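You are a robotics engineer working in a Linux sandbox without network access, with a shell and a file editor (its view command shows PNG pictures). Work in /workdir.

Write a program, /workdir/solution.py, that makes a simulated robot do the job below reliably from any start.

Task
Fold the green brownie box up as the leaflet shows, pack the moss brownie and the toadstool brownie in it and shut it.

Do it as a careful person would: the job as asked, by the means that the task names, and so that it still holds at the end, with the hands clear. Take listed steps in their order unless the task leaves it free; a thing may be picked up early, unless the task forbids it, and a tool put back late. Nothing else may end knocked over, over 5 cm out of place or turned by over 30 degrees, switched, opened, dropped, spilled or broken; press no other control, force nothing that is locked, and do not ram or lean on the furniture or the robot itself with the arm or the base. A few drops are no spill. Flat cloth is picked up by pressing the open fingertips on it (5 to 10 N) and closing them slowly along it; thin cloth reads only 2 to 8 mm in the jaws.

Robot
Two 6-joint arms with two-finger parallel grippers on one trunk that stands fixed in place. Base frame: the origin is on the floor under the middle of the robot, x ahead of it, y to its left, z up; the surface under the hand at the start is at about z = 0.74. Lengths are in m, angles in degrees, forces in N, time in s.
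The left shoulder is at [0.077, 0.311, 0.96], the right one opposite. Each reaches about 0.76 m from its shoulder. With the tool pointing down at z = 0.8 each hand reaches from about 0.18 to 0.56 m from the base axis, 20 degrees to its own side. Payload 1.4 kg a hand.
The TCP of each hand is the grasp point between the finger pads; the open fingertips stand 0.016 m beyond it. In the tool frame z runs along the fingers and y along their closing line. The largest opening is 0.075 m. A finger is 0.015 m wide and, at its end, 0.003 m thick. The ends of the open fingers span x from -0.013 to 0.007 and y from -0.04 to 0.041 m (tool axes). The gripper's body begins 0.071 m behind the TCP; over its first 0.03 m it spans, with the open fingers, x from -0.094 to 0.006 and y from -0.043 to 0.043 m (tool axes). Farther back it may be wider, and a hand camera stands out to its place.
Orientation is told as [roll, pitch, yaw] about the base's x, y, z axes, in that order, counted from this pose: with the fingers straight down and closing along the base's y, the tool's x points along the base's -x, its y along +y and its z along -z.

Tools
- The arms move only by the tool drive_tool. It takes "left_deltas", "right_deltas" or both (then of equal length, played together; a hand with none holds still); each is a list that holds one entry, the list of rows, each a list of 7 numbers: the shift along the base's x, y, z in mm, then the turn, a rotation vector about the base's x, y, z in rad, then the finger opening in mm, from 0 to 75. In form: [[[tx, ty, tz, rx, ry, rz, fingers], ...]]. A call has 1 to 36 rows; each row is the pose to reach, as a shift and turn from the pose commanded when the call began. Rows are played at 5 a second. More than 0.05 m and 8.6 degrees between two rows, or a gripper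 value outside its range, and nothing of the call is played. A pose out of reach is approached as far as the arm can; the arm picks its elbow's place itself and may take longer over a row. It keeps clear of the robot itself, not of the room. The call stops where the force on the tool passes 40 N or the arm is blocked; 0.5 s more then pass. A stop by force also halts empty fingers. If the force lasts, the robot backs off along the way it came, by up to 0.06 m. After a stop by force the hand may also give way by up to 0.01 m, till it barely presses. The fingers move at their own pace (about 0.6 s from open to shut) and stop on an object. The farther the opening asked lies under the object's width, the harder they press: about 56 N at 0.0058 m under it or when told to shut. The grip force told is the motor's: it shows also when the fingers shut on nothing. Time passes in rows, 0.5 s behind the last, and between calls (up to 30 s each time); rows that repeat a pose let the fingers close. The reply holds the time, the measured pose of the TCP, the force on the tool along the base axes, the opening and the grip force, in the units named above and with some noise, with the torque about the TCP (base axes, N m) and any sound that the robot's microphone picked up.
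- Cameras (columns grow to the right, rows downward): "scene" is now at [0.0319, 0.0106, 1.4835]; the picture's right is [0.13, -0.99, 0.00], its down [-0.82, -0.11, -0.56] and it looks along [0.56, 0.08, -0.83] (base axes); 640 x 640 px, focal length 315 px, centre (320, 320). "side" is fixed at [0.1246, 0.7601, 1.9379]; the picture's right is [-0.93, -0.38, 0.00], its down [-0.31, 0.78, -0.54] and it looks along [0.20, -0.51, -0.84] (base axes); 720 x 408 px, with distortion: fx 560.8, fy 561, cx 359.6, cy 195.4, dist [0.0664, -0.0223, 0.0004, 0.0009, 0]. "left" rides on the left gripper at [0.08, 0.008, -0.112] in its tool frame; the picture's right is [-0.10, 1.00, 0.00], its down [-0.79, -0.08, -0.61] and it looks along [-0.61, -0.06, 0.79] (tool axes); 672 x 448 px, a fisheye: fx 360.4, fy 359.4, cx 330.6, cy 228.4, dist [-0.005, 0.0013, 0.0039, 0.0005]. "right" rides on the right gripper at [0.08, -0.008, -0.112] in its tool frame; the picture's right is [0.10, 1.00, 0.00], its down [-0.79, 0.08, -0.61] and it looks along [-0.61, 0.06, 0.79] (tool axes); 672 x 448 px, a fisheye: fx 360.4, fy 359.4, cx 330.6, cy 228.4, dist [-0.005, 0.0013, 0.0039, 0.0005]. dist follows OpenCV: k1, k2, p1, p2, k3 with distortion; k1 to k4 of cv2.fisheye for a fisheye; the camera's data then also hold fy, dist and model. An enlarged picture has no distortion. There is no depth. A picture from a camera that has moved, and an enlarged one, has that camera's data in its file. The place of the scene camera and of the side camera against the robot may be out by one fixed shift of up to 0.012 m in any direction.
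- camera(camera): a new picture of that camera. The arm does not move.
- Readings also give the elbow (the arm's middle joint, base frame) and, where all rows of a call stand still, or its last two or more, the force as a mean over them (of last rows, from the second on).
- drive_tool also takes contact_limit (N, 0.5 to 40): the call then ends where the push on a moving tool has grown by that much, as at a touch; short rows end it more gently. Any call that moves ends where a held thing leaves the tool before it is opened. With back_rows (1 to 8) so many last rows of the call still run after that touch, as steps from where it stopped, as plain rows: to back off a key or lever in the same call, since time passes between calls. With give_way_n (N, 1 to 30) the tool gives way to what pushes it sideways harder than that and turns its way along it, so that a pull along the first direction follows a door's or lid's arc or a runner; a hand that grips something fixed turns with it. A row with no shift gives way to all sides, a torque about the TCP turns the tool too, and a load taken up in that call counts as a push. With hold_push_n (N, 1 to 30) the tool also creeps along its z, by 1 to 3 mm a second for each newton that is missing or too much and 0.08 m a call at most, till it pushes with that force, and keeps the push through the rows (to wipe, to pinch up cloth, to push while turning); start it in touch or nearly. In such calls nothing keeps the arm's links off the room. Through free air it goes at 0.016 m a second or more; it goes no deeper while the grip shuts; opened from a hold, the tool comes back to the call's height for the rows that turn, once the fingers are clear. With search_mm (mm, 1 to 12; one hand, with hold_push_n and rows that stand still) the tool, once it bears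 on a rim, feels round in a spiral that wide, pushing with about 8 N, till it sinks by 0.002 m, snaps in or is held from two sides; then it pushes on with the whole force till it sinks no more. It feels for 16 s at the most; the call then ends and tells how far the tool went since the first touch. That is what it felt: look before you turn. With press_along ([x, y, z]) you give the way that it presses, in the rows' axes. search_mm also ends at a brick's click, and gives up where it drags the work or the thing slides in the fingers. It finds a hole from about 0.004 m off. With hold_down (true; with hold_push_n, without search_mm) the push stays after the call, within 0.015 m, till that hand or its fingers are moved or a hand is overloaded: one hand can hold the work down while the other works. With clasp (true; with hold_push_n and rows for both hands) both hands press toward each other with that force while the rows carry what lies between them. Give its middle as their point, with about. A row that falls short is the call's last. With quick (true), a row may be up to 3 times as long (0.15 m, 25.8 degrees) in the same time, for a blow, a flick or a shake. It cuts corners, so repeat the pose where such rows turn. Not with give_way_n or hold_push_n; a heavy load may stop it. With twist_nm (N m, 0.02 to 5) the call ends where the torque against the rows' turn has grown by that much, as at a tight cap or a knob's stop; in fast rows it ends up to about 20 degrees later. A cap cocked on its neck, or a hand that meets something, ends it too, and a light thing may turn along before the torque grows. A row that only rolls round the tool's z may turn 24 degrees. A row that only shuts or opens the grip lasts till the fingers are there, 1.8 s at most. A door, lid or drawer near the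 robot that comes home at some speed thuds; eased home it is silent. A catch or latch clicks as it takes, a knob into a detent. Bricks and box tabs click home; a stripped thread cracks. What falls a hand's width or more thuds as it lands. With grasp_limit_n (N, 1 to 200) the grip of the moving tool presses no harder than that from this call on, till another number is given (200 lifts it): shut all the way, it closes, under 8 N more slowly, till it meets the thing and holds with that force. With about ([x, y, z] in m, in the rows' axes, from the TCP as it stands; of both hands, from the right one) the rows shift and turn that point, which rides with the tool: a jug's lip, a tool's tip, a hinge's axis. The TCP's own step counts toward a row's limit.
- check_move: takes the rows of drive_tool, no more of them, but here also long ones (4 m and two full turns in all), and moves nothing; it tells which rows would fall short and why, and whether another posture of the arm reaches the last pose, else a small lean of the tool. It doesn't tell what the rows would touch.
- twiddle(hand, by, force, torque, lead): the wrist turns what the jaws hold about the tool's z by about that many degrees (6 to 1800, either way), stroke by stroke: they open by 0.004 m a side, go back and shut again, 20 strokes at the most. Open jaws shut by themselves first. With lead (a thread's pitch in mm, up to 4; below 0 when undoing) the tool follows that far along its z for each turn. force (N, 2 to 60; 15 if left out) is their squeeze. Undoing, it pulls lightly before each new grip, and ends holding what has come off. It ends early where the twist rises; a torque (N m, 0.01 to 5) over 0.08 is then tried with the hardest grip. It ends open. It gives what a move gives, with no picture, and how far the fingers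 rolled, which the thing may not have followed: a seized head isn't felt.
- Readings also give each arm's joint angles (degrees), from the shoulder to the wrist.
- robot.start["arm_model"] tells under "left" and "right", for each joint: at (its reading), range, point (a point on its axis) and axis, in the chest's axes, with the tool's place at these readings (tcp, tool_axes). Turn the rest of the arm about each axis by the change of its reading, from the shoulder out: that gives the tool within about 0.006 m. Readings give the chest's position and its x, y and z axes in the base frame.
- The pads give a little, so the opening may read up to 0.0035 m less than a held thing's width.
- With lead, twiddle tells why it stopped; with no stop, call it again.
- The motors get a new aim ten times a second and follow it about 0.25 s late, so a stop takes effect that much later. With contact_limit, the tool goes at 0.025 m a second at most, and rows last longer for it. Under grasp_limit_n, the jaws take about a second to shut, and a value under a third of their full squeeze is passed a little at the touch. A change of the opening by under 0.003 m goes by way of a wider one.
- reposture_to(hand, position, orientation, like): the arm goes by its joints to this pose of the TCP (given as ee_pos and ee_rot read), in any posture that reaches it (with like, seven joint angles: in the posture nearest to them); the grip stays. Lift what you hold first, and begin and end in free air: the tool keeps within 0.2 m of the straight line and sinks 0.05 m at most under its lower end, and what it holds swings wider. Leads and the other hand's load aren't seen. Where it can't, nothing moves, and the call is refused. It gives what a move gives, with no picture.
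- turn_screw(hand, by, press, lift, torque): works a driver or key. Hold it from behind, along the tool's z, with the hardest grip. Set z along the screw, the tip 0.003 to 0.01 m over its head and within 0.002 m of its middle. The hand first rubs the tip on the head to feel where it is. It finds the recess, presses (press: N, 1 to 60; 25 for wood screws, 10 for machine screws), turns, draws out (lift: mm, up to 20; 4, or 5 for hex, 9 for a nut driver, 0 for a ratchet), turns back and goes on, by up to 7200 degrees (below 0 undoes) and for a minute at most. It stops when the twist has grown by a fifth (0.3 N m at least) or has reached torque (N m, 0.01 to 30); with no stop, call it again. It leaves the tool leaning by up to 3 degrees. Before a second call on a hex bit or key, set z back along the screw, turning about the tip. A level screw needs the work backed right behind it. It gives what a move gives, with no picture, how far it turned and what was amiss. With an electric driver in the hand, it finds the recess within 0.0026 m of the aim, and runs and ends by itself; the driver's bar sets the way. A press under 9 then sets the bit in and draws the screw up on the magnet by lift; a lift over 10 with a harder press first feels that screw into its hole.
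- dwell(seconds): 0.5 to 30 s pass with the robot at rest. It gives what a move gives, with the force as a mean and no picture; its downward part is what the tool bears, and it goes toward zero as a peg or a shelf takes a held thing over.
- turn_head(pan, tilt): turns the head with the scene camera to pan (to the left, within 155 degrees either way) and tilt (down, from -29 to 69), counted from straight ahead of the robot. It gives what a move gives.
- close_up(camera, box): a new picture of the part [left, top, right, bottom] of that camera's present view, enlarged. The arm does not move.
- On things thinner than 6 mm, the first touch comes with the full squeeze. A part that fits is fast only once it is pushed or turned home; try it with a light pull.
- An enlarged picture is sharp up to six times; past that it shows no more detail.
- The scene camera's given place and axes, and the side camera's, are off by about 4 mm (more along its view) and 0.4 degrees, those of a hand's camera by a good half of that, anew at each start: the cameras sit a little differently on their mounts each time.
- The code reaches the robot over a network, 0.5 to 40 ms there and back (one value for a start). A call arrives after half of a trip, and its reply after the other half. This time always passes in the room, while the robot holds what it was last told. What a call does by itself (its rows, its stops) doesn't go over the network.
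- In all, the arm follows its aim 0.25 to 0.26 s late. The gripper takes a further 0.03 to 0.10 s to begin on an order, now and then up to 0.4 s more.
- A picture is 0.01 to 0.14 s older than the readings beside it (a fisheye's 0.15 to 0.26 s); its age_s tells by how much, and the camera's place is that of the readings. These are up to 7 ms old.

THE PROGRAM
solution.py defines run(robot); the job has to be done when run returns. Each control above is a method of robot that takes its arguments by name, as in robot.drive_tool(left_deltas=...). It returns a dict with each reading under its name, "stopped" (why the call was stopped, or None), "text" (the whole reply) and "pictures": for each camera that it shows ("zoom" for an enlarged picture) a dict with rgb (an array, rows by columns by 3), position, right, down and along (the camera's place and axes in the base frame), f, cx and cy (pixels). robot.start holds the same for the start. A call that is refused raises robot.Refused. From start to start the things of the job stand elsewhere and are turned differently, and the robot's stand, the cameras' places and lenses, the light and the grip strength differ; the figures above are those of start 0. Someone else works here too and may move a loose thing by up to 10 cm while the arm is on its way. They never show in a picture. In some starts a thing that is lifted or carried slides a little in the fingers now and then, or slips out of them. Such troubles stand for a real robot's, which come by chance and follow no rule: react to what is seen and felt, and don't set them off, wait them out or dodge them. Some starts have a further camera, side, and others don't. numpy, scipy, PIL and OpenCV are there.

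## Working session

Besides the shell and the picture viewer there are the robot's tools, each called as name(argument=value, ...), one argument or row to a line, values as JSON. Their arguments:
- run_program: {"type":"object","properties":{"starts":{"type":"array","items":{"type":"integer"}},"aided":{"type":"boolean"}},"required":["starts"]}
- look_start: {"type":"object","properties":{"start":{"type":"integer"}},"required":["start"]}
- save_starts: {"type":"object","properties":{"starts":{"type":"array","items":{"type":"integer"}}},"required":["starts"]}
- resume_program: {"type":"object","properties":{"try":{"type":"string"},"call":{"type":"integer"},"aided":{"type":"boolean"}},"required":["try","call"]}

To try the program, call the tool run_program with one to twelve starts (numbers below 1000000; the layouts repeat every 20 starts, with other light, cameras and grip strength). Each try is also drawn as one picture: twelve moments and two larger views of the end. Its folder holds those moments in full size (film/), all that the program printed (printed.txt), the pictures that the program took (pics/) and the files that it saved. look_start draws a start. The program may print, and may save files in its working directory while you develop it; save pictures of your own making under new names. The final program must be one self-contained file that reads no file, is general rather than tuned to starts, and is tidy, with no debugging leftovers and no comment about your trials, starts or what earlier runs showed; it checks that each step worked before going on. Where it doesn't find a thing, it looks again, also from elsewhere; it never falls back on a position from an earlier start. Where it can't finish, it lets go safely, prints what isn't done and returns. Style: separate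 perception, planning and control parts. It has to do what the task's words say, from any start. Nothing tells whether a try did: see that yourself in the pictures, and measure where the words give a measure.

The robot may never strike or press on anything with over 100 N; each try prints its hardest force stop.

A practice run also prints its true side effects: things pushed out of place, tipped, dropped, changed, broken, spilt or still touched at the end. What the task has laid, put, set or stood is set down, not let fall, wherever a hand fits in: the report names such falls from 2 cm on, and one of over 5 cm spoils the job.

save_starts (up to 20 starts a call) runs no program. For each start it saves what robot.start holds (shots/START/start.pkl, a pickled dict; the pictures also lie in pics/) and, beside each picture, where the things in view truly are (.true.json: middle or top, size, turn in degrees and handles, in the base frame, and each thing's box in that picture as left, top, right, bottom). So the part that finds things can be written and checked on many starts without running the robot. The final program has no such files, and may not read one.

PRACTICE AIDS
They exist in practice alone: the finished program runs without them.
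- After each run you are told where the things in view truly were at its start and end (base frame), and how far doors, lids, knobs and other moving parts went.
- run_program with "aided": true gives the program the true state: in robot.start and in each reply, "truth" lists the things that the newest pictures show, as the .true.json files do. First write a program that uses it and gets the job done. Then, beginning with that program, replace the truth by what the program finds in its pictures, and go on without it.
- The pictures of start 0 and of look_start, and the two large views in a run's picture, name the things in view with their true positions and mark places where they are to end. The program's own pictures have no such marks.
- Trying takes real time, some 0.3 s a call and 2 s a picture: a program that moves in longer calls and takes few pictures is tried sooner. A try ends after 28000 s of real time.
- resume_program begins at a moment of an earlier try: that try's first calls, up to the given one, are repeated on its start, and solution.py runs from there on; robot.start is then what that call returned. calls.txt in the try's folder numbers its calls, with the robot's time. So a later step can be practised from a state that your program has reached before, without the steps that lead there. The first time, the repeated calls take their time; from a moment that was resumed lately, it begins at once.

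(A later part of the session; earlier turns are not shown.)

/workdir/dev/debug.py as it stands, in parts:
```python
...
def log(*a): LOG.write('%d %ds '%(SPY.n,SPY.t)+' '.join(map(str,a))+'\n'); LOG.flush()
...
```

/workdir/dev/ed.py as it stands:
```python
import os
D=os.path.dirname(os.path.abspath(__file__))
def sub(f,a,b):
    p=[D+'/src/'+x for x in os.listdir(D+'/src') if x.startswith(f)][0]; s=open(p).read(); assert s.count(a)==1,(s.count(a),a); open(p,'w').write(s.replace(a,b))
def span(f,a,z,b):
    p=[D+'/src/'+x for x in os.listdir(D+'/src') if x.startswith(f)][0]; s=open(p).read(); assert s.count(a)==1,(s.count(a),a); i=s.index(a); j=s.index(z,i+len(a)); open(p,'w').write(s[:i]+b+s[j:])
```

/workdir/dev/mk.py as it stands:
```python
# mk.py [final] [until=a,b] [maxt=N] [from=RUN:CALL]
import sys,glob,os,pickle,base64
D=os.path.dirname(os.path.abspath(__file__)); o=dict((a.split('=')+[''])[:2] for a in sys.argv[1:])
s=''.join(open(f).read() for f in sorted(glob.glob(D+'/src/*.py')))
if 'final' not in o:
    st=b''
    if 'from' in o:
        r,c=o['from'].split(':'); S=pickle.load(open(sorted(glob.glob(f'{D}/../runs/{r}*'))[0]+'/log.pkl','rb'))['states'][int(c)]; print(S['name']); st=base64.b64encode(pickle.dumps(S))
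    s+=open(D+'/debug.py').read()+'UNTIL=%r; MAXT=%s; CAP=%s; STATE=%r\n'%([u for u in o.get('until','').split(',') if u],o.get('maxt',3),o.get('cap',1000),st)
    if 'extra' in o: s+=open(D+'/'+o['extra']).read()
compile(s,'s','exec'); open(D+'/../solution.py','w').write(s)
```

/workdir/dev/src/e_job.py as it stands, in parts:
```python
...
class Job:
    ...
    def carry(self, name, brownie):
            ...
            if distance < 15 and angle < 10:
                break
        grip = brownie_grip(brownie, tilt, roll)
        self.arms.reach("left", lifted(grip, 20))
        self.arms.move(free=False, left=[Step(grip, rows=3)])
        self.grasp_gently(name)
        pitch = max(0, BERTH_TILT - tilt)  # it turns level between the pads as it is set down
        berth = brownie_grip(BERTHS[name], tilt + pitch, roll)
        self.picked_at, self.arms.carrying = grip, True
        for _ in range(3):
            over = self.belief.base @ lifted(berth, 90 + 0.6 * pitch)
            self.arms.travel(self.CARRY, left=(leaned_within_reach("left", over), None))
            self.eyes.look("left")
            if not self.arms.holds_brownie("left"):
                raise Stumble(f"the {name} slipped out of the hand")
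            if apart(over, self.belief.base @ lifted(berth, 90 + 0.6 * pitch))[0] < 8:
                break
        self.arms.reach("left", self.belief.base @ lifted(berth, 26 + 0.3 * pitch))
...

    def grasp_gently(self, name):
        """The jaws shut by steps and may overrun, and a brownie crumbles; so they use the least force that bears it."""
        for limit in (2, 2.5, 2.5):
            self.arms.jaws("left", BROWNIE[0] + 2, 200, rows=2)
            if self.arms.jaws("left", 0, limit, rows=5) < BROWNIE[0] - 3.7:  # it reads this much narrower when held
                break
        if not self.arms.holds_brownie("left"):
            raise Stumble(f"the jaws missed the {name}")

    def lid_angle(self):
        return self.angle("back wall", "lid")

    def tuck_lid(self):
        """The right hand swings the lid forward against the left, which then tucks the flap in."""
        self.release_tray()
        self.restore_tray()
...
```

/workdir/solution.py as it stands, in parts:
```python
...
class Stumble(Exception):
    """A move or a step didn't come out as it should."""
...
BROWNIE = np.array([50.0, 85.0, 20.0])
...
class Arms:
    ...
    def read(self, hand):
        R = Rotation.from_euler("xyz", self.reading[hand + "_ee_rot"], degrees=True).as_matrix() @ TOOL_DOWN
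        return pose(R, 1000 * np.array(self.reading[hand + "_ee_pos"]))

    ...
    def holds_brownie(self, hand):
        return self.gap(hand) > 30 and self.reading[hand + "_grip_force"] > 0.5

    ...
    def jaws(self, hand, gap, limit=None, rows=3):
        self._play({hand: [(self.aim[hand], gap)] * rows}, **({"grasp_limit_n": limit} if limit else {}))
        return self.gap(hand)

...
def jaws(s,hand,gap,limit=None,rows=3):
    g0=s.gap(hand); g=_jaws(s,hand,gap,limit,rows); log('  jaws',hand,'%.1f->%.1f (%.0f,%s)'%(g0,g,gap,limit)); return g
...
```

```bash
cd /workdir; for r in runs/072_start*; do echo $r; grep " G " $r/log.txt | cut -d' ' -f4- | sort -s -k1,3 | python3 -c "
import sys,collections
a=collections.defaultdict(list)
for l in sys.stdin:
    w=l.split(); v=w[3:]
    if v[0].endswith('s'):
        v=v[1:]
        if len(v)==2 and abs(float(v[0].split('/')[0])-float(v[1].split('/')[0]))<.5: v=v[1:]
    a[' '.join(w[:3])].append('>'.join(v))
for k in a: print(k+':',*a[k])
"; done
```

```text
runs/072_start11217
52 41 2.5: 44.6/2.0 44.6/1.6 45.6/1.1 45.9/1.8>42.2/4.3 45.3/1.4 43.4/3.0 41.8/4.3 45.3/2.1 44.3/2.1 43.7/3.0 44.6/2.9
52 41 3: S5>44.3/0.0 45.0/2.3 42.5/3.5 44.0/2.1 43.4/3.3 42.5/3.7 43.7/2.3 44.6/2.3 S5>41.2/5.2 45.0/2.3 43.4/3.3
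52 41 3.5: 42.5/3.8 42.2/3.7 42.2/4.1 42.5/4.0 41.8/4.8 42.8/3.1
52 42 2.5: 44.3/2.5 42.8/3.4 45.0/1.7 42.5/4.7 42.8/3.5 45.9/2.0
52 42.5 2: 43.7/3.4 45.0/1.8 45.6/1.7 46.2/1.3 45.9/1.5 44.6/3.1
53 41 2.5: 40.9/0.0 40.9/0.1
runs/072_start2301
52 41 2.5: 45.4/1.8 45.3/2.5 45.7/1.9 45.3/2.3 45.7/2.0 45.4/1.8 45.7/1.6 45.7/2.3 45.4/2.7 45.1/2.7 45.7/2.2
52 41 3: 45.7/1.9 45.7/1.9 45.9/2.2 45.6/2.4 46.0/2.7 45.7/2.6 44.5/3.4 45.1/2.5 45.7/2.4 45.6/2.4 44.5/3.5
52 41 3.5: 44.5/2.6 43.8/2.9 44.7/2.3 43.8/3.1 41.8/4.9 41.5/5.2
52 42 2.5: 44.9/1.9 44.9/2.6 45.0/2.1 44.9/2.2 44.2/2.2 44.2/2.3
52 42.5 2: 45.1/2.8 44.2/2.7 44.4/2.7 44.2/2.6 S5>42.6/4.0 44.5/2.4
53 41 2.5: 40.9/0.0 40.9/0.0
runs/072_start26016
52 41 2.5: 44.5/2.3 44.1/3.0 44.9/2.5 45.2/2.0 44.1/2.6 42.5/3.5 44.9/2.2 44.9/2.4 46.0/2.0 44.5/2.4 44.5/2.8
52 41 3: 42.5/4.5 44.5/2.6 41.7/5.1 42.5/4.6 44.5/2.4 45.2/1.9 45.2/1.8 45.6/2.0 43.7/3.2 44.9/2.3 45.2/2.9
52 41 3.5: 44.5/2.3 44.5/2.3 42.1/4.8 42.1/4.4 43.3/3.4 42.5/3.7
52 42 2.5: 43.3/3.3 44.9/2.4 44.9/2.3 43.7/3.1 S5>42.1/4.6 44.5/1.8
52 42.5 2: S5>45.2/0.5 44.5/2.4 44.1/2.9 44.5/1.9 43.3/3.5 44.1/2.7
53 41 2.5: 40.6/0.1 40.6/0.2
runs/072_start29017
52 41 2.5: 43.9/3.1 45.1/2.5 44.6/3.5 44.9/3.3 45.8/2.0 44.6/3.4 S4>40.7/1.3 40.7/1.6 S5>40.9/2.0 S4>38.9/2.0 S2>44.2/0.0
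52 41 3: 45.5/2.1 43.9/2.7 44.4/3.4 43.2/4.3 46.0/1.9 41.4/11.4>S1>41.2/0.6 40.5/1.3 S5>41.4/0.4 40.5/1.1 S5>41.2/2.3 S4>38.6/2.4
52 41 3.5: 42.3/4.0 42.1/5.3 43.2/3.1 45.8/2.4>41.6/6.5 44.4/3.3 44.9/2.4
52 42 2.5: S5>42.1/5.2 44.6/3.0 43.9/3.5 44.4/3.2 46.7/1.7 46.2/2.1
52 42.5 2: 44.4/3.0 45.1/2.5 44.6/2.6 45.5/2.5 44.4/3.4 45.8/2.2
53 41 2.5: 40.0/0.0 40.0/0.1
runs/072_start4504
52 41 2.5: 43.0/4.3 45.8/2.1 45.2/2.5 45.8/2.2 45.4/2.8 45.5/2.3 45.5/2.2 45.9/2.3 45.4/1.9 45.8/2.7 46.1/1.5
52 41 3: 45.4/2.6 45.9/2.3 45.5/2.3 46.1/2.0 46.5/2.0>42.3/6.2 42.3/5.7 45.8/1.9 45.2/2.9 45.5/1.5 46.0/2.3 45.4/3.0
52 41 3.5: 45.2/1.8 45.0/2.4 45.8/2.2 44.5/3.0 44.6/2.9 43.0/4.2
52 42 2.5: 44.9/2.7 45.2/2.4 45.2/3.0 45.8/2.1 44.6/3.1 47.1/1.4>43.6/3.5
52 42.5 2: 44.2/3.1 45.8/1.6 44.6/3.6 44.5/3.0 45.0/2.0 47.6/1.5>45.8/2.2
53 41 2.5: 41.0/0.1 40.4/0.1
```

```bash
cd /workdir && grep -H "pack the" runs/06[0-5]*/printed.txt runs/05[6-9]*/printed.txt | cut -c6-130 | head -20; echo; grep -h " G " runs/068*/log.txt runs/069*/log.txt | grep -o " S[0-9]*:" | sort | uniq -c | tr '\n' ' '; echo; sed -n '/^def route/,/^def /p' dev/src/c_planning.py; python3 - <<'E'
import glob,re,collections
H=collections.defaultdict(list)
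for f in glob.glob('runs/067*/log.txt')+glob.glob('runs/07[12]*/log.txt'):
    for l in open(f):
        w=l.split()
        if len(w)>7 and w[2]=='G' and w[6].endswith('s') and float(w[5])<=3 and w[3]!='53':
            g,F=map(float,w[7].split('/'))
            if g>30 and F+g>45: H[(w[3],w[5])].append(g)
for k in sorted(H): print(k,len(H[k]),sorted(collections.Counter(int(g) for g in H[k]).items()))
E
```

```text
065_start11217/printed.txt:Trying to pack the moss brownie: stopped in row 5 (left hand): the held thing left the tool; the c
065_start2301/printed.txt:Trying to pack the toadstool brownie: stopped in row 10 (left hand): the held thing left the tool; 
065_start3402/printed.txt:Trying to pack the toadstool brownie: stopped in row 8 (left hand): the held thing left the tool; t
065_start4504/printed.txt:Trying to pack the moss brownie: stopped in row 11 (left hand): the held thing left the tool; the c
056_start128/printed.txt:Not done: fold the far side up; fold the far front ear in; fold the far back ear in; fold the near b
056_start140/printed.txt:Not done: roll the front wall over; click its tabs home; fold the far wing up; fold the near wing up
056_start145/printed.txt:Trying to pack the moss brownie: stopped in row 9 (left hand): the held thing left the tool; the com

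      1  S10:       1  S12:       1  S5:       7  S6:       1  S7:       2  S8:       4  S9:       1  S: 
def route(hand, start, goal, height, gap):
    """Steps that rise to the height over the table, cross by the joints and come down to the goal."""
    def raised(T, level):
        return leaned_within_reach(hand, lifted(T, max(0, level - apply(T, TIP)[2])))

    def column(T):
        return [raised(T, z) for z in np.arange(TABLE + height, apply(T, TIP)[2] + 5, -30)[::-1]]

    up, down = column(start), column(goal)[::-1] + [goal]
    across = [raised(T, TABLE + height) for T in joint_path(hand, [(up or [start])[-1], down[0]])[:-1]]
    return [Step(T) for T in up] + [Step(T, gap) for T in across + down]
('52', '2') 84 [(42, 3), (43, 2), (44, 44), (45, 24), (46, 6), (47, 4), (48, 1)]
('52', '2.5') 126 [(41, 2), (42, 5), (43, 13), (44, 42), (45, 55), (46, 5), (47, 1), (49, 3)]
('52', '3') 76 [(41, 6), (42, 7), (43, 9), (44, 11), (45, 32), (46, 11)]
('56', '2.5') 28 [(41, 2), (42, 3), (43, 4), (44, 9), (45, 2), (46, 6), (47, 2)]
('60', '1') 49 [(42, 1), (44, 6), (45, 4), (46, 6), (47, 25), (48, 7)]
('60', '2') 49 [(40, 1), (42, 2), (43, 16), (44, 23), (45, 3), (46, 1), (48, 3)]
```

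```bash
cd /workdir && python3 - <<'E'
import sys; sys.path.insert(0,'dev')
from ed import *
s=open('dev/src/e_job.py').read()
a=s.index('    def grasp_gently'); b=s.index('    def lid_angle')
s=s[:a]+'''    def grasp_gently(self, name):
        """A brownie crumbles and the jaws may overrun; so they get a floor, and the least force that bears it."""
        width, limit, self.arms.carrying = BROWNIE[0], 1.5, True
        for _ in range(6):
            self.arms.jaws("left", width + 2, 200, rows=2)
            with suppress(Stumble):
                squeeze = width - self.arms.jaws("left", width - 10, limit, rows=5)
                if squeeze < 4:
                    limit += 0.4
                elif squeeze < 8.5:  # nearer to their floor the jaws don't keep still
                    break
        if not self.arms.holds_brownie("left"):
            raise Stumble(f"the jaws missed the {name}")

'''+s[b:]
open('dev/src/e_job.py','w').write(s)
sub('e','''        self.picked_at, self.arms.carrying = grip, True
''','''        self.picked_at = grip
''')
E
python3 dev/mk.py final && awk 'length>120' solution.py | wc -l; sed -n '/grip = brownie_grip(brownie, tilt, roll)/,/self.picked_at = grip/p' solution.py; cp -r dev/src dev/old/src_073; cp solution.py dev/old/solution_073.py
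```

```text
0
        grip = brownie_grip(brownie, tilt, roll)
        self.arms.reach("left", lifted(grip, 20))
        self.arms.move(free=False, left=[Step(grip, rows=3)])
        self.grasp_gently(name)
        pitch = max(0, BERTH_TILT - tilt)  # it turns level between the pads as it is set down
        berth = brownie_grip(BERTHS[name], tilt + pitch, roll)
        self.picked_at = grip
```

run_program(
  starts=[40017,41016,42007,43000,44001,45002,46005,47009,48011,49013,50019,51004],
)

```text
start 40017: the program ran to its end; ended at 771 s after 448 calls; force stops 0; side effects: none; picture: runs/073_start40017/film.png
truly, at the start (base frame, m): green brownie box middle [0.352, -0.173, 0.741], turned -165.0 degrees; moss brownie middle [0.553, 0.045, 0.758], turned -7.0 degrees; green brownie box inside top [0.352, -0.175, 0.743], turned -165.0 degrees; toadstool brownie middle [0.568, 0.164, 0.758], turned -7.0 degrees; green brownie box right side middle [0.252, -0.2, 0.741], turned to -0.0 degrees (shut 90.0, open 0.0); green brownie box front wall middle [0.325, -0.074, 0.741], turned to -0.0 degrees (shut 90.0, open 0.0); green brownie box right front ear middle [0.227, -0.106, 0.741], turned to -0.0 degrees (shut 90.0, open 0.0); wafer ridge roll middle [0.298, 0.37, 0.76], turned 0.0 degrees; green brownie box wall top middle [0.316, -0.04, 0.741], turned to -0.0 degrees (shut 90.0, open 0.0); cottage door middle [0.408, 0.422, 0.775], turned -90.0 degrees; marble wafer board middle [0.298, 0.37, 0.748], turned -90.0 degrees; green brownie box right back ear middle [0.278, -0.294, 0.741], turned to 0.0 degrees (shut 90.0, open 0.0); green brownie box back wall middle [0.378, -0.273, 0.741], turned to -0.0 degrees (shut 90.0, open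 0.0); green brownie box inner wall middle [0.307, -0.007, 0.741], turned to -0.0 degrees (shut 90.0, open 0.0); green brownie box left side middle [0.451, -0.147, 0.741], turned to -0.0 degrees (shut 90.0, open 0.0); green brownie box left front ear middle [0.426, -0.052, 0.741], turned to -0.0 degrees (shut 90.0, open 0.0)
truly, at the end (base frame, m): green brownie box middle [0.414, -0.097, 0.741], turned -177.0 degrees; moss brownie middle [0.387, -0.11, 0.753], turned 5.0 degrees; green brownie box inside top [0.414, -0.098, 0.743], turned -177.0 degrees; toadstool brownie middle [0.447, -0.109, 0.753], turned 5.0 degrees; wafer ridge roll middle [0.298, 0.37, 0.76], turned 0.0 degrees; marble wafer board middle [0.298, 0.37, 0.748], turned -90.0 degrees; cottage door middle [0.408, 0.422, 0.775], turned -90.0 degrees; cottage fence middle [0.408, 0.325, 0.771], turned -90.0 degrees; forked fir half middle [0.458, 0.412, 0.788], turned -90.0 degrees; forked fir half middle [0.458, 0.308, 0.788], turned -90.0 degrees; fir drying rack middle [0.458, 0.36, 0.749], turned -90.0 degrees; pointed fir half middle [0.508, 0.412, 0.792], turned -90.0 degrees; pointed fir half middle [0.508, 0.308, 0.792], turned -90.0 degrees; green brownie box right back ear middle [0.375, -0.167, 0.773], turned to 89.5 degrees (shut 90.0, open 0.0); green brownie box back wall middle [0.417, -0.169, 0.773], turned to 88.1 degrees (shut 90.0, open 0.0); green brownie box left back ear middle [0.459, -0.163, 0.773], turned to 89.5 degrees (shut 90.0, open 0.0)
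truly, parts that move: green brownie box right side turns from 90 (shut) to 0 (open) degrees: -0 at the start, -0 to 160.9 on the way, 90.5 at the end; green brownie box front wall turns from 90 (shut) to 0 (open) degrees: -0 at the start, -8.1 to 90.4 on the way, 89.6 at the end; green brownie box right front ear turns from 90 (shut) to 0 (open) degrees: -0 at the start, -77.2 to 151.1 on the way, 89.6 at the end; green brownie box wall top turns from 90 (shut) to 0 (open) degrees: -0 at the start, -0.3 to 96.8 on the way, 89.3 at the end; green brownie box right back ear turns from 90 (shut) to 0 (open) degrees: 0 at the start, -77.2 to 152.7 on the way, 89.5 at the end; green brownie box back wall turns from 90 (shut) to 0 (open) degrees: -0 at the start, -1.9 to 90.4 on the way, 88.1 at the end; green brownie box inner wall turns from 90 (shut) to 0 (open) degrees: -0 at the start, -0 to 109.4 on the way, 90.1 at the end; green brownie box left side turns from 90 (shut) to 0 (open) degrees: -0 at the start, -0 to 159.8 on the way, 89.8 at the end
Trying to pack the moss brownie: stopped in row 9 (left hand): the held thing left the tool; the commanded pose is now the measured one
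The box is folded, packed and shut.

start 41016: the program ran to its end; ended at 753 s after 423 calls; force stops 0; side effects: none; picture: runs/073_start41016/film.png
truly, at the start (base frame, m): green brownie box middle [0.352, -0.098, 0.741], turned -171.0 degrees; moss brownie middle [0.576, 0.132, 0.758], turned 95.0 degrees; green brownie box inside top [0.353, -0.099, 0.743], turned -171.0 degrees; toadstool brownie middle [0.457, 0.122, 0.758], turned 95.0 degrees; cottage fence middle [0.408, 0.325, 0.771], turned -90.0 degrees; forked fir half middle [0.458, 0.308, 0.788], turned -90.0 degrees; green brownie box right side middle [0.251, -0.114, 0.741], turned to -0.0 degrees (shut 90.0, open 0.0); green brownie box inner wall middle [0.325, 0.073, 0.741], turned to -0.0 degrees (shut 90.0, open 0.0); green brownie box back wall middle [0.369, -0.199, 0.741], turned to -0.0 degrees (shut 90.0, open 0.0); green brownie box front wall middle [0.336, 0.004, 0.741], turned to -0.0 degrees (shut 90.0, open 0.0); green brownie box right back ear middle [0.266, -0.21, 0.741], turned to 0.0 degrees (shut 90.0, open 0.0); green brownie box right front ear middle [0.235, -0.017, 0.741], turned to -0.0 degrees (shut 90.0, open 0.0); green brownie box wall top middle [0.33, 0.039, 0.741], turned to -0.0 degrees (shut 90.0, open 0.0); pointed fir half middle [0.508, 0.308, 0.792], turned -90.0 degrees; wafer ridge roll middle [0.298, 0.37, 0.76], turned 0.0 degrees; green brownie box left side middle [0.454, -0.081, 0.741], turned to -0.0 degrees (shut 90.0, open 0.0)
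truly, at the end (base frame, m): green brownie box middle [0.412, -0.098, 0.741], turned -177.0 degrees; moss brownie middle [0.383, -0.111, 0.753], turned 4.0 degrees; green brownie box inside top [0.412, -0.1, 0.743], turned -177.0 degrees; toadstool brownie middle [0.444, -0.107, 0.753], turned 3.0 degrees; wafer ridge roll middle [0.298, 0.37, 0.76], turned 0.0 degrees; marble wafer board middle [0.298, 0.37, 0.748], turned -90.0 degrees; cottage door middle [0.408, 0.422, 0.775], turned -90.0 degrees; cottage fence middle [0.408, 0.325, 0.771], turned -90.0 degrees; forked fir half middle [0.458, 0.412, 0.788], turned -90.0 degrees; forked fir half middle [0.458, 0.308, 0.788], turned -90.0 degrees; fir drying rack middle [0.458, 0.36, 0.749], turned -90.0 degrees; pointed fir half middle [0.508, 0.412, 0.792], turned -90.0 degrees; pointed fir half middle [0.508, 0.308, 0.792], turned -90.0 degrees; green brownie box right back ear middle [0.373, -0.168, 0.773], turned to 89.5 degrees (shut 90.0, open 0.0); green brownie box back wall middle [0.415, -0.171, 0.773], turned to 88.2 degrees (shut 90.0, open 0.0); green brownie box left back ear middle [0.457, -0.164, 0.773], turned to 89.5 degrees (shut 90.0, open 0.0)
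truly, parts that move: green brownie box right side turns from 90 (shut) to 0 (open) degrees: -0 at the start, -0 to 160.7 on the way, 89.8 at the end; green brownie box inner wall turns from 90 (shut) to 0 (open) degrees: -0 at the start, -0.1 to 109.4 on the way, 90 at the end; green brownie box back wall turns from 90 (shut) to 0 (open) degrees: -0 at the start, -2.2 to 90.4 on the way, 88.2 at the end; green brownie box front wall turns from 90 (shut) to 0 (open) degrees: -0 at the start, -7.8 to 90.3 on the way, 89.6 at the end; green brownie box right back ear turns from 90 (shut) to 0 (open) degrees: 0 at the start, -76.7 to 152.4 on the way, 89.5 at the end; green brownie box right front ear turns from 90 (shut) to 0 (open) degrees: -0 at the start, -76.7 to 150.9 on the way, 89.6 at the end; green brownie box wall top turns from 90 (shut) to 0 (open) degrees: -0 at the start, -0.3 to 96.3 on the way, 89.3 at the end; green brownie box left side turns from 90 (shut) to 0 (open) degrees: -0 at the start, -0 to 160.5 on the way, 89.8 at the end
The box is folded, packed and shut.

start 42007: the program ran to its end; ended at 838 s after 479 calls; force stops 1, the hardest at 40 N; side effects: none; picture: runs/073_start42007/film.png
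truly, at the start (base frame, m): green brownie box middle [0.272, -0.033, 0.741], turned 167.0 degrees; moss brownie middle [0.417, 0.313, 0.758], turned 108.0 degrees; green brownie box inside top [0.272, -0.034, 0.743], turned 167.0 degrees; toadstool brownie middle [0.303, 0.275, 0.758], turned 108.0 degrees; green brownie box right side middle [0.171, -0.01, 0.741], turned to -0.0 degrees (shut 90.0, open 0.0); green brownie box front wall middle [0.295, 0.068, 0.741], turned to -0.0 degrees (shut 90.0, open 0.0); green brownie box back wall middle [0.25, -0.133, 0.741], turned to -0.0 degrees (shut 90.0, open 0.0); green brownie box left side middle [0.373, -0.055, 0.741], turned to -0.0 degrees (shut 90.0, open 0.0); green brownie box wall top middle [0.302, 0.102, 0.741], turned to -0.0 degrees (shut 90.0, open 0.0); green brownie box right front ear middle [0.193, 0.085, 0.741], turned to -0.0 degrees (shut 90.0, open 0.0); marble brownie board middle [0.36, 0.294, 0.744], turned 108.0 degrees; green brownie box right back ear middle [0.15, -0.106, 0.741], turned to 0.0 degrees (shut 90.0, open 0.0); green brownie box left front ear middle [0.394, 0.04, 0.741], turned to -0.0 degrees (shut 90.0, open 0.0); green brownie box left back ear middle [0.352, -0.15, 0.741], turned to 0.0 degrees (shut 90.0, open 0.0); green brownie box inner wall middle [0.31, 0.136, 0.741], turned to -0.0 degrees (shut 90.0, open 0.0); cottage fence middle [0.358, 0.475, 0.771], turned -90.0 degrees
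truly, at the end (base frame, m): green brownie box middle [0.408, -0.106, 0.741], turned -180.0 degrees; moss brownie middle [0.378, -0.121, 0.753], turned 1.0 degrees; green brownie box inside top [0.408, -0.108, 0.743], turned -180.0 degrees; toadstool brownie middle [0.439, -0.113, 0.753], turned 0.0 degrees; cottage fence middle [0.358, 0.475, 0.771], turned -90.0 degrees; wafer ridge roll middle [0.248, 0.52, 0.76], turned 0.0 degrees; forked fir half middle [0.408, 0.458, 0.788], turned -90.0 degrees; marble wafer board middle [0.248, 0.52, 0.748], turned -90.0 degrees; cottage door middle [0.358, 0.572, 0.775], turned -90.0 degrees; pointed fir half middle [0.458, 0.458, 0.792], turned -90.0 degrees; forked fir half middle [0.408, 0.562, 0.788], turned -90.0 degrees; fir drying rack middle [0.408, 0.51, 0.749], turned -90.0 degrees; marble brownie board middle [0.36, 0.294, 0.744], turned 108.0 degrees; pointed fir half middle [0.458, 0.562, 0.792], turned -90.0 degrees; green brownie box right back ear middle [0.366, -0.175, 0.773], turned to 89.5 degrees (shut 90.0, open 0.0); green brownie box back wall middle [0.408, -0.179, 0.773], turned to 88.1 degrees (shut 90.0, open 0.0)
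truly, parts that move: green brownie box right side turns from 90 (shut) to 0 (open) degrees: -0 at the start, -0 to 161 on the way, 89.8 at the end; green brownie box front wall turns from 90 (shut) to 0 (open) degrees: -0 at the start, -8.3 to 90.3 on the way, 89.6 at the end; green brownie box back wall turns from 90 (shut) to 0 (open) degrees: -0 at the start, -2.3 to 90.4 on the way, 88.1 at the end; green brownie box left side turns from 90 (shut) to 0 (open) degrees: -0 at the start, -0 to 160.6 on the way, 89.8 at the end; green brownie box wall top turns from 90 (shut) to 0 (open) degrees: -0 at the start, -0.3 to 97.2 on the way, 89.2 at the end; green brownie box right front ear turns from 90 (shut) to 0 (open) degrees: -0 at the start, -77.8 to 150.8 on the way, 89.6 at the end; green brownie box right back ear turns from 90 (shut) to 0 (open) degrees: 0 at the start, -77.7 to 152 on the way, 89.5 at the end; green brownie box left front ear turns from 90 (shut) to 0 (open) degrees: -0 at the start, -76.4 to 151.1 on the way, 89.6 at the end
Trying to fold the far back ear in: stopped in row 8 (right hand): the force on the tool passed its limit at 40 N (the readings are from after the stop); the commanded pose is now the measured one
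The box is folded, packed and shut.

start 43000: the program ran to its end; ended at 743 s after 425 calls; force stops 0; side effects: none; picture: runs/073_start43000/film.png
truly, at the start (base frame, m): green brownie box middle [0.409, -0.101, 0.741], turned 162.0 degrees; moss brownie middle [0.554, 0.136, 0.758], turned -113.0 degrees; green brownie box inside top [0.409, -0.103, 0.743], turned 162.0 degrees; toadstool brownie middle [0.664, 0.089, 0.758], turned -113.0 degrees; forked fir half middle [0.458, 0.308, 0.788], turned -90.0 degrees; cottage fence middle [0.408, 0.325, 0.771], turned -90.0 degrees; green brownie box right back ear middle [0.281, -0.161, 0.741], turned to 0.0 degrees (shut 90.0, open 0.0); green brownie box right side middle [0.312, -0.068, 0.741], turned to -0.0 degrees (shut 90.0, open 0.0); green brownie box right front ear middle [0.343, 0.024, 0.741], turned to -0.0 degrees (shut 90.0, open 0.0); green brownie box inner wall middle [0.464, 0.063, 0.741], turned to -0.0 degrees (shut 90.0, open 0.0); green brownie box back wall middle [0.377, -0.199, 0.741], turned to -0.0 degrees (shut 90.0, open 0.0); pointed fir half middle [0.508, 0.308, 0.792], turned -90.0 degrees; green brownie box wall top middle [0.453, 0.03, 0.741], turned to -0.0 degrees (shut 90.0, open 0.0); green brownie box front wall middle [0.442, -0.003, 0.741], turned to -0.0 degrees (shut 90.0, open 0.0); wafer ridge roll middle [0.298, 0.37, 0.76], turned 0.0 degrees; green brownie box right lid wing middle [0.259, -0.267, 0.741], turned to 0.0 degrees (shut 90.0, open 0.0)
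truly, at the end (base frame, m): green brownie box middle [0.402, -0.101, 0.741], turned -179.0 degrees; moss brownie middle [0.367, -0.113, 0.753], turned -176.0 degrees; green brownie box inside top [0.402, -0.103, 0.743], turned -179.0 degrees; toadstool brownie middle [0.429, -0.115, 0.753], turned -178.0 degrees; wafer ridge roll middle [0.298, 0.37, 0.76], turned 0.0 degrees; marble wafer board middle [0.298, 0.37, 0.748], turned -90.0 degrees; cottage door middle [0.408, 0.422, 0.775], turned -90.0 degrees; cottage fence middle [0.408, 0.325, 0.771], turned -90.0 degrees; forked fir half middle [0.458, 0.412, 0.788], turned -90.0 degrees; forked fir half middle [0.458, 0.308, 0.788], turned -90.0 degrees; fir drying rack middle [0.458, 0.36, 0.749], turned -90.0 degrees; pointed fir half middle [0.508, 0.412, 0.792], turned -90.0 degrees; pointed fir half middle [0.508, 0.308, 0.792], turned -90.0 degrees; green brownie box right back ear middle [0.361, -0.17, 0.773], turned to 89.5 degrees (shut 90.0, open 0.0); green brownie box back wall middle [0.403, -0.174, 0.773], turned to 88.1 degrees (shut 90.0, open 0.0); green brownie box left back ear middle [0.445, -0.169, 0.773], turned to 89.5 degrees (shut 90.0, open 0.0)
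truly, parts that move: green brownie box right back ear turns from 90 (shut) to 0 (open) degrees: 0 at the start, -77.4 to 152.5 on the way, 89.5 at the end; green brownie box right side turns from 90 (shut) to 0 (open) degrees: -0 at the start, -0 to 160.9 on the way, 89.9 at the end; green brownie box right front ear turns from 90 (shut) to 0 (open) degrees: -0 at the start, -77.4 to 150.6 on the way, 89.6 at the end; green brownie box inner wall turns from 90 (shut) to 0 (open) degrees: -0 at the start, -0 to 108.2 on the way, 90 at the end; green brownie box back wall turns from 90 (shut) to 0 (open) degrees: -0 at the start, -2.2 to 90.4 on the way, 88.1 at the end; green brownie box wall top turns from 90 (shut) to 0 (open) degrees: -0 at the start, -0.3 to 98.1 on the way, 89.3 at the end; green brownie box front wall turns from 90 (shut) to 0 (open) degrees: -0 at the start, -7.9 to 90.4 on the way, 89.6 at the end; green brownie box right lid wing turns from 90 (shut) to 0 (open) degrees: 0 at the start, -0.2 to 157.4 on the way, 92.4 at the end
The box is folded, packed and shut.

start 44001: the program ran to its end; ended at 1007 s after 604 calls; force stops 0; side effects: none; picture: runs/073_start44001/film.png
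truly, at the start (base frame, m): green brownie box middle [0.27, -0.127, 0.741], turned -177.0 degrees; moss brownie middle [0.402, 0.192, 0.758], turned -113.0 degrees; green brownie box inside top [0.27, -0.129, 0.743], turned -177.0 degrees; toadstool brownie middle [0.513, 0.146, 0.758], turned -113.0 degrees; wafer ridge roll middle [0.248, 0.42, 0.76], turned 0.0 degrees; cottage door middle [0.358, 0.472, 0.775], turned -90.0 degrees; green brownie box left side middle [0.373, -0.122, 0.741], turned to -0.0 degrees (shut 90.0, open 0.0); green brownie box back wall middle [0.276, -0.23, 0.741], turned to -0.0 degrees (shut 90.0, open 0.0); marble wafer board middle [0.248, 0.42, 0.748], turned -90.0 degrees; green brownie box left back ear middle [0.378, -0.219, 0.741], turned to 0.0 degrees (shut 90.0, open 0.0); forked fir half middle [0.408, 0.462, 0.788], turned -90.0 degrees; cottage fence middle [0.358, 0.375, 0.771], turned -90.0 degrees; green brownie box front wall middle [0.265, -0.024, 0.741], turned to -0.0 degrees (shut 90.0, open 0.0); green brownie box right side middle [0.167, -0.133, 0.741], turned to -0.0 degrees (shut 90.0, open 0.0); green brownie box left front ear middle [0.368, -0.024, 0.741], turned to -0.0 degrees (shut 90.0, open 0.0); forked fir half middle [0.408, 0.358, 0.788], turned -90.0 degrees
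truly, at the end (base frame, m): green brownie box middle [0.412, -0.101, 0.741], turned -178.0 degrees; moss brownie middle [0.383, -0.113, 0.753], turned -177.0 degrees; green brownie box inside top [0.412, -0.103, 0.743], turned -178.0 degrees; toadstool brownie middle [0.443, -0.113, 0.753], turned -179.0 degrees; wafer ridge roll middle [0.248, 0.42, 0.76], turned 0.0 degrees; cottage door middle [0.358, 0.472, 0.775], turned -90.0 degrees; cottage fence middle [0.358, 0.375, 0.771], turned -90.0 degrees; marble wafer board middle [0.248, 0.42, 0.748], turned -90.0 degrees; forked fir half middle [0.408, 0.462, 0.788], turned -90.0 degrees; forked fir half middle [0.408, 0.358, 0.788], turned -90.0 degrees; fir drying rack middle [0.408, 0.41, 0.749], turned -90.0 degrees; pointed fir half middle [0.458, 0.462, 0.792], turned -90.0 degrees; pointed fir half middle [0.458, 0.358, 0.792], turned -90.0 degrees; green brownie box right back ear middle [0.373, -0.171, 0.773], turned to 89.5 degrees (shut 90.0, open 0.0); green brownie box back wall middle [0.414, -0.174, 0.773], turned to 88.1 degrees (shut 90.0, open 0.0); marble brownie board middle [0.458, 0.169, 0.744], turned -113.0 degrees
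truly, parts that move: green brownie box left side turns from 90 (shut) to 0 (open) degrees: -0 at the start, -0 to 160.7 on the way, 89.8 at the end; green brownie box back wall turns from 90 (shut) to 0 (open) degrees: -0 at the start, -2.1 to 90.4 on the way, 88.1 at the end; green brownie box left back ear turns from 90 (shut) to 0 (open) degrees: 0 at the start, -76.7 to 148.5 on the way, 89.5 at the end; green brownie box front wall turns from 90 (shut) to 0 (open) degrees: -0 at the start, -6.4 to 90.4 on the way, 89.6 at the end; green brownie box right side turns from 90 (shut) to 0 (open) degrees: -0 at the start, -0 to 160.7 on the way, 90.9 at the end; green brownie box left front ear turns from 90 (shut) to 0 (open) degrees: -0 at the start, -76.7 to 151.8 on the way, 89.6 at the end; green brownie box lid flap turns from 90 (shut) to 0 (open) degrees: -0 at the start, -13.9 to 114.2 on the way, 85.2 at the end; green brownie box lid turns from 90 (shut) to 0 (open) degrees: -0 at the start, -1.3 to 94.7 on the way, 94.7 at the end
Trying to fold the near side up: row 1 (row 1: the arm would meet the robot's body; short by 0.014 m and 1.0 degrees)
The box is folded, packed and shut.

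start 45002: the program ran to its end; ended at 804 s after 480 calls; force stops 0; side effects: none; picture: runs/073_start45002/film.png
truly, at the start (base frame, m): green brownie box middle [0.368, -0.106, 0.741], turned -179.0 degrees; moss brownie middle [0.259, 0.208, 0.758], turned -93.0 degrees; green brownie box inside top [0.368, -0.108, 0.743], turned -179.0 degrees; toadstool brownie middle [0.379, 0.202, 0.758], turned -93.0 degrees; marble brownie board middle [0.319, 0.205, 0.744], turned -93.0 degrees; green brownie box lid flap middle [0.375, -0.401, 0.741], turned to -0.0 degrees (shut 90.0, open 0.0); green brownie box inner wall middle [0.365, 0.066, 0.741], turned to -0.0 degrees (shut 90.0, open 0.0); green brownie box right lid wing middle [0.282, -0.313, 0.741], turned to 0.0 degrees (shut 90.0, open 0.0); green brownie box wall top middle [0.366, 0.032, 0.741], turned to -0.0 degrees (shut 90.0, open 0.0); green brownie box lid middle [0.373, -0.308, 0.741], turned to -0.0 degrees (shut 90.0, open 0.0); green brownie box right front ear middle [0.263, -0.011, 0.741], turned to -0.0 degrees (shut 90.0, open 0.0); green brownie box front wall middle [0.366, -0.003, 0.741], turned to -0.0 degrees (shut 90.0, open 0.0); forked fir half middle [0.408, 0.358, 0.788], turned -90.0 degrees; cottage fence middle [0.358, 0.375, 0.771], turned -90.0 degrees; pointed fir half middle [0.458, 0.358, 0.792], turned -90.0 degrees; green brownie box left lid wing middle [0.463, -0.309, 0.741], turned to 0.0 degrees (shut 90.0, open 0.0)
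truly, at the end (base frame, m): green brownie box middle [0.401, -0.112, 0.741], turned -179.0 degrees; moss brownie middle [0.371, -0.12, 0.753], turned -178.0 degrees; green brownie box inside top [0.401, -0.113, 0.743], turned -179.0 degrees; toadstool brownie middle [0.433, -0.124, 0.753], turned -179.0 degrees; wafer ridge roll middle [0.248, 0.42, 0.76], turned 0.0 degrees; cottage door middle [0.358, 0.472, 0.775], turned -90.0 degrees; marble wafer board middle [0.248, 0.42, 0.748], turned -90.0 degrees; cottage fence middle [0.358, 0.375, 0.771], turned -90.0 degrees; forked fir half middle [0.408, 0.462, 0.788], turned -90.0 degrees; forked fir half middle [0.408, 0.358, 0.788], turned -90.0 degrees; fir drying rack middle [0.408, 0.41, 0.749], turned -90.0 degrees; pointed fir half middle [0.458, 0.462, 0.792], turned -90.0 degrees; pointed fir half middle [0.458, 0.358, 0.792], turned -90.0 degrees; marble brownie board middle [0.319, 0.205, 0.744], turned -93.0 degrees; green brownie box right back ear middle [0.36, -0.181, 0.773], turned to 89.5 degrees (shut 90.0, open 0.0); green brownie box back wall middle [0.402, -0.184, 0.773], turned to 88.2 degrees (shut 90.0, open 0.0)
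truly, parts that move: green brownie box lid flap turns from 90 (shut) to 0 (open) degrees: -0 at the start, -19 to 118.9 on the way, 85.2 at the end; green brownie box inner wall turns from 90 (shut) to 0 (open) degrees: -0 at the start, -0.1 to 109.7 on the way, 90.2 at the end; green brownie box right lid wing turns from 90 (shut) to 0 (open) degrees: 0 at the start, 0 to 157.8 on the way, 93.3 at the end; green brownie box wall top turns from 90 (shut) to 0 (open) degrees: -0 at the start, -0.3 to 97.5 on the way, 89.1 at the end; green brownie box lid turns from 90 (shut) to 0 (open) degrees: -0 at the start, -0.9 to 94.8 on the way, 94.7 at the end; green brownie box right front ear turns from 90 (shut) to 0 (open) degrees: -0 at the start, -76.7 to 150.9 on the way, 89.6 at the end; green brownie box front wall turns from 90 (shut) to 0 (open) degrees: -0 at the start, -8.6 to 90.4 on the way, 89.6 at the end; green brownie box left lid wing turns from 90 (shut) to 0 (open) degrees: 0 at the start, 0 to 156.5 on the way, 92.9 at the end
Trying to pack the moss brownie: stopped in row 8 (left hand): the held thing left the tool; the commanded pose is now the measured one
The box is folded, packed and shut.

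start 46005: the program ran to its end; ended at 744 s after 424 calls; force stops 0; side effects: none; picture: runs/073_start46005/film.png
truly, at the start (base frame, m): green brownie box middle [0.331, -0.052, 0.741], turned -175.0 degrees; moss brownie middle [0.467, 0.325, 0.758], turned 103.0 degrees; green brownie box inside top [0.331, -0.054, 0.743], turned -175.0 degrees; toadstool brownie middle [0.35, 0.298, 0.758], turned 103.0 degrees; green brownie box right side middle [0.229, -0.062, 0.741], turned to -0.0 degrees (shut 90.0, open 0.0); green brownie box right front ear middle [0.22, 0.036, 0.741], turned to -0.0 degrees (shut 90.0, open 0.0); green brownie box front wall middle [0.322, 0.051, 0.741], turned to -0.0 degrees (shut 90.0, open 0.0); marble brownie board middle [0.408, 0.311, 0.744], turned 103.0 degrees; green brownie box right back ear middle [0.238, -0.159, 0.741], turned to 0.0 degrees (shut 90.0, open 0.0); green brownie box wall top middle [0.318, 0.086, 0.741], turned to -0.0 degrees (shut 90.0, open 0.0); green brownie box back wall middle [0.341, -0.155, 0.741], turned to -0.0 degrees (shut 90.0, open 0.0); green brownie box left side middle [0.434, -0.042, 0.741], turned to -0.0 degrees (shut 90.0, open 0.0); green brownie box inner wall middle [0.315, 0.12, 0.741], turned to -0.0 degrees (shut 90.0, open 0.0); cottage fence middle [0.408, 0.475, 0.771], turned -90.0 degrees; forked fir half middle [0.458, 0.458, 0.788], turned -90.0 degrees; green brownie box left front ear middle [0.425, 0.055, 0.741], turned to -0.0 degrees (shut 90.0, open 0.0)
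truly, at the end (base frame, m): green brownie box middle [0.407, -0.103, 0.741], turned -178.0 degrees; moss brownie middle [0.378, -0.115, 0.753], turned 2.0 degrees; green brownie box inside top [0.407, -0.105, 0.743], turned -178.0 degrees; toadstool brownie middle [0.44, -0.112, 0.753], turned 2.0 degrees; wafer ridge roll middle [0.298, 0.52, 0.76], turned 0.0 degrees; marble wafer board middle [0.298, 0.52, 0.748], turned -90.0 degrees; cottage fence middle [0.408, 0.475, 0.771], turned -90.0 degrees; forked fir half middle [0.458, 0.458, 0.788], turned -90.0 degrees; cottage door middle [0.408, 0.572, 0.775], turned -90.0 degrees; marble brownie board middle [0.408, 0.311, 0.744], turned 103.0 degrees; fir drying rack middle [0.458, 0.51, 0.749], turned -90.0 degrees; forked fir half middle [0.458, 0.562, 0.788], turned -90.0 degrees; pointed fir half middle [0.508, 0.458, 0.792], turned -90.0 degrees; pointed fir half middle [0.508, 0.562, 0.792], turned -90.0 degrees; green brownie box right back ear middle [0.367, -0.172, 0.773], turned to 89.5 degrees (shut 90.0, open 0.0); green brownie box back wall middle [0.409, -0.175, 0.773], turned to 88.1 degrees (shut 90.0, open 0.0)
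truly, parts that move: green brownie box right side turns from 90 (shut) to 0 (open) degrees: -0 at the start, -0 to 160.8 on the way, 90.8 at the end; green brownie box right front ear turns from 90 (shut) to 0 (open) degrees: -0 at the start, -77 to 150.8 on the way, 89.6 at the end; green brownie box front wall turns from 90 (shut) to 0 (open) degrees: -0 at the start, -8.3 to 90.4 on the way, 89.6 at the end; green brownie box right back ear turns from 90 (shut) to 0 (open) degrees: 0 at the start, -77 to 149.2 on the way, 89.5 at the end; green brownie box wall top turns from 90 (shut) to 0 (open) degrees: -0 at the start, -0.3 to 96.8 on the way, 88.7 at the end; green brownie box back wall turns from 90 (shut) to 0 (open) degrees: -0 at the start, -2.1 to 90.4 on the way, 88.1 at the end; green brownie box left side turns from 90 (shut) to 0 (open) degrees: -0 at the start, -0 to 160.4 on the way, 89.8 at the end; green brownie box inner wall turns from 90 (shut) to 0 (open) degrees: -0 at the start, -0 to 108.5 on the way, 90.6 at the end
The box is folded, packed and shut.

start 47009: the program ran to its end; ended at 798 s after 469 calls; force stops 0; side effects: none; picture: runs/073_start47009/film.png
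truly, at the start (base frame, m): green brownie box middle [0.365, -0.219, 0.741], turned 166.0 degrees; moss brownie middle [0.369, 0.096, 0.758], turned -101.0 degrees; green brownie box inside top [0.364, -0.221, 0.743], turned 166.0 degrees; toadstool brownie middle [0.487, 0.073, 0.758], turned -101.0 degrees; green brownie box back wall middle [0.341, -0.32, 0.741], turned to -0.0 degrees (shut 90.0, open 0.0); green brownie box right back ear middle [0.242, -0.29, 0.741], turned to 0.0 degrees (shut 90.0, open 0.0); wafer ridge roll middle [0.298, 0.32, 0.76], turned 0.0 degrees; cottage door middle [0.408, 0.372, 0.775], turned -90.0 degrees; green brownie box right side middle [0.265, -0.195, 0.741], turned to -0.0 degrees (shut 90.0, open 0.0); green brownie box lid middle [0.318, -0.415, 0.741], turned to -0.0 degrees (shut 90.0, open 0.0); marble wafer board middle [0.298, 0.32, 0.748], turned -90.0 degrees; green brownie box left back ear middle [0.442, -0.338, 0.741], turned to 0.0 degrees (shut 90.0, open 0.0); green brownie box right lid wing middle [0.229, -0.397, 0.741], turned to 0.0 degrees (shut 90.0, open 0.0); green brownie box left side middle [0.465, -0.244, 0.741], turned to -0.0 degrees (shut 90.0, open 0.0); forked fir half middle [0.458, 0.362, 0.788], turned -90.0 degrees; cottage fence middle [0.408, 0.275, 0.771], turned -90.0 degrees
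truly, at the end (base frame, m): green brownie box middle [0.418, -0.094, 0.741], turned -178.0 degrees; moss brownie middle [0.389, -0.107, 0.753], turned -178.0 degrees; green brownie box inside top [0.418, -0.096, 0.743], turned -178.0 degrees; toadstool brownie middle [0.45, -0.104, 0.753], turned -178.0 degrees; wafer ridge roll middle [0.298, 0.32, 0.76], turned 0.0 degrees; cottage door middle [0.408, 0.372, 0.775], turned -90.0 degrees; marble wafer board middle [0.298, 0.32, 0.748], turned -90.0 degrees; forked fir half middle [0.458, 0.362, 0.788], turned -90.0 degrees; cottage fence middle [0.408, 0.275, 0.771], turned -90.0 degrees; pointed fir half middle [0.508, 0.362, 0.792], turned -90.0 degrees; fir drying rack middle [0.458, 0.31, 0.749], turned -90.0 degrees; forked fir half middle [0.458, 0.258, 0.788], turned -90.0 degrees; green brownie box right back ear middle [0.378, -0.164, 0.773], turned to 89.5 degrees (shut 90.0, open 0.0); pointed fir half middle [0.508, 0.258, 0.792], turned -90.0 degrees; green brownie box back wall middle [0.42, -0.167, 0.773], turned to 88.1 degrees (shut 90.0, open 0.0); green brownie box left back ear middle [0.462, -0.162, 0.773], turned to 89.5 degrees (shut 90.0, open 0.0)
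truly, parts that move: green brownie box back wall turns from 90 (shut) to 0 (open) degrees: -0 at the start, -2.1 to 90.4 on the way, 88.1 at the end; green brownie box right back ear turns from 90 (shut) to 0 (open) degrees: 0 at the start, -77.7 to 151.7 on the way, 89.5 at the end; green brownie box right side turns from 90 (shut) to 0 (open) degrees: -0 at the start, -0 to 161 on the way, 90.6 at the end; green brownie box lid turns from 90 (shut) to 0 (open) degrees: -0 at the start, -0.6 to 94.8 on the way, 94.7 at the end; green brownie box left back ear turns from 90 (shut) to 0 (open) degrees: 0 at the start, -73.9 to 151.5 on the way, 89.5 at the end; green brownie box right lid wing turns from 90 (shut) to 0 (open) degrees: 0 at the start, 0 to 157.6 on the way, 93.3 at the end; green brownie box left side turns from 90 (shut) to 0 (open) degrees: -0 at the start, -0 to 159.9 on the way, 89.8 at the end; green brownie box lid flap turns from 90 (shut) to 0 (open) degrees: -0 at the start, -19.7 to 117.2 on the way, 85.2 at the end
The box is folded, packed and shut.

start 48011: the program ran to its end; ended at 825 s after 477 calls; force stops 1, the hardest at 40 N; side effects: none; picture: runs/073_start48011/film.png
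truly, at the start (base frame, m): green brownie box middle [0.394, -0.152, 0.741], turned 169.0 degrees; moss brownie middle [0.406, 0.136, 0.758], turned -91.0 degrees; green brownie box inside top [0.394, -0.153, 0.743], turned 169.0 degrees; toadstool brownie middle [0.526, 0.133, 0.758], turned -91.0 degrees; wafer ridge roll middle [0.348, 0.42, 0.76], turned 0.0 degrees; cottage door middle [0.458, 0.472, 0.775], turned -90.0 degrees; marble wafer board middle [0.348, 0.42, 0.748], turned -90.0 degrees; forked fir half middle [0.508, 0.462, 0.788], turned -90.0 degrees; cottage fence middle [0.458, 0.375, 0.771], turned -90.0 degrees; green brownie box right side middle [0.293, -0.131, 0.741], turned to -0.0 degrees (shut 90.0, open 0.0); green brownie box right back ear middle [0.274, -0.227, 0.741], turned to 0.0 degrees (shut 90.0, open 0.0); pointed fir half middle [0.558, 0.462, 0.792], turned -90.0 degrees; fir drying rack middle [0.508, 0.41, 0.749], turned -90.0 degrees; forked fir half middle [0.508, 0.358, 0.788], turned -90.0 degrees; green brownie box back wall middle [0.374, -0.253, 0.741], turned to -0.0 degrees (shut 90.0, open 0.0); green brownie box right front ear middle [0.313, -0.036, 0.741], turned to -0.0 degrees (shut 90.0, open 0.0)
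truly, at the end (base frame, m): green brownie box middle [0.411, -0.1, 0.741], turned -177.0 degrees; moss brownie middle [0.382, -0.112, 0.753], turned -177.0 degrees; green brownie box inside top [0.411, -0.102, 0.743], turned -177.0 degrees; toadstool brownie middle [0.443, -0.111, 0.753], turned -177.0 degrees; wafer ridge roll middle [0.348, 0.42, 0.76], turned 0.0 degrees; marble wafer board middle [0.348, 0.42, 0.748], turned -90.0 degrees; cottage door middle [0.458, 0.472, 0.775], turned -90.0 degrees; cottage fence middle [0.458, 0.375, 0.771], turned -90.0 degrees; forked fir half middle [0.508, 0.462, 0.788], turned -90.0 degrees; forked fir half middle [0.508, 0.358, 0.788], turned -90.0 degrees; fir drying rack middle [0.508, 0.41, 0.749], turned -90.0 degrees; pointed fir half middle [0.558, 0.462, 0.792], turned -90.0 degrees; green brownie box right back ear middle [0.372, -0.17, 0.773], turned to 89.5 degrees (shut 90.0, open 0.0); pointed fir half middle [0.558, 0.358, 0.792], turned -90.0 degrees; green brownie box back wall middle [0.414, -0.173, 0.773], turned to 88.1 degrees (shut 90.0, open 0.0); green brownie box left back ear middle [0.456, -0.167, 0.773], turned to 89.5 degrees (shut 90.0, open 0.0)
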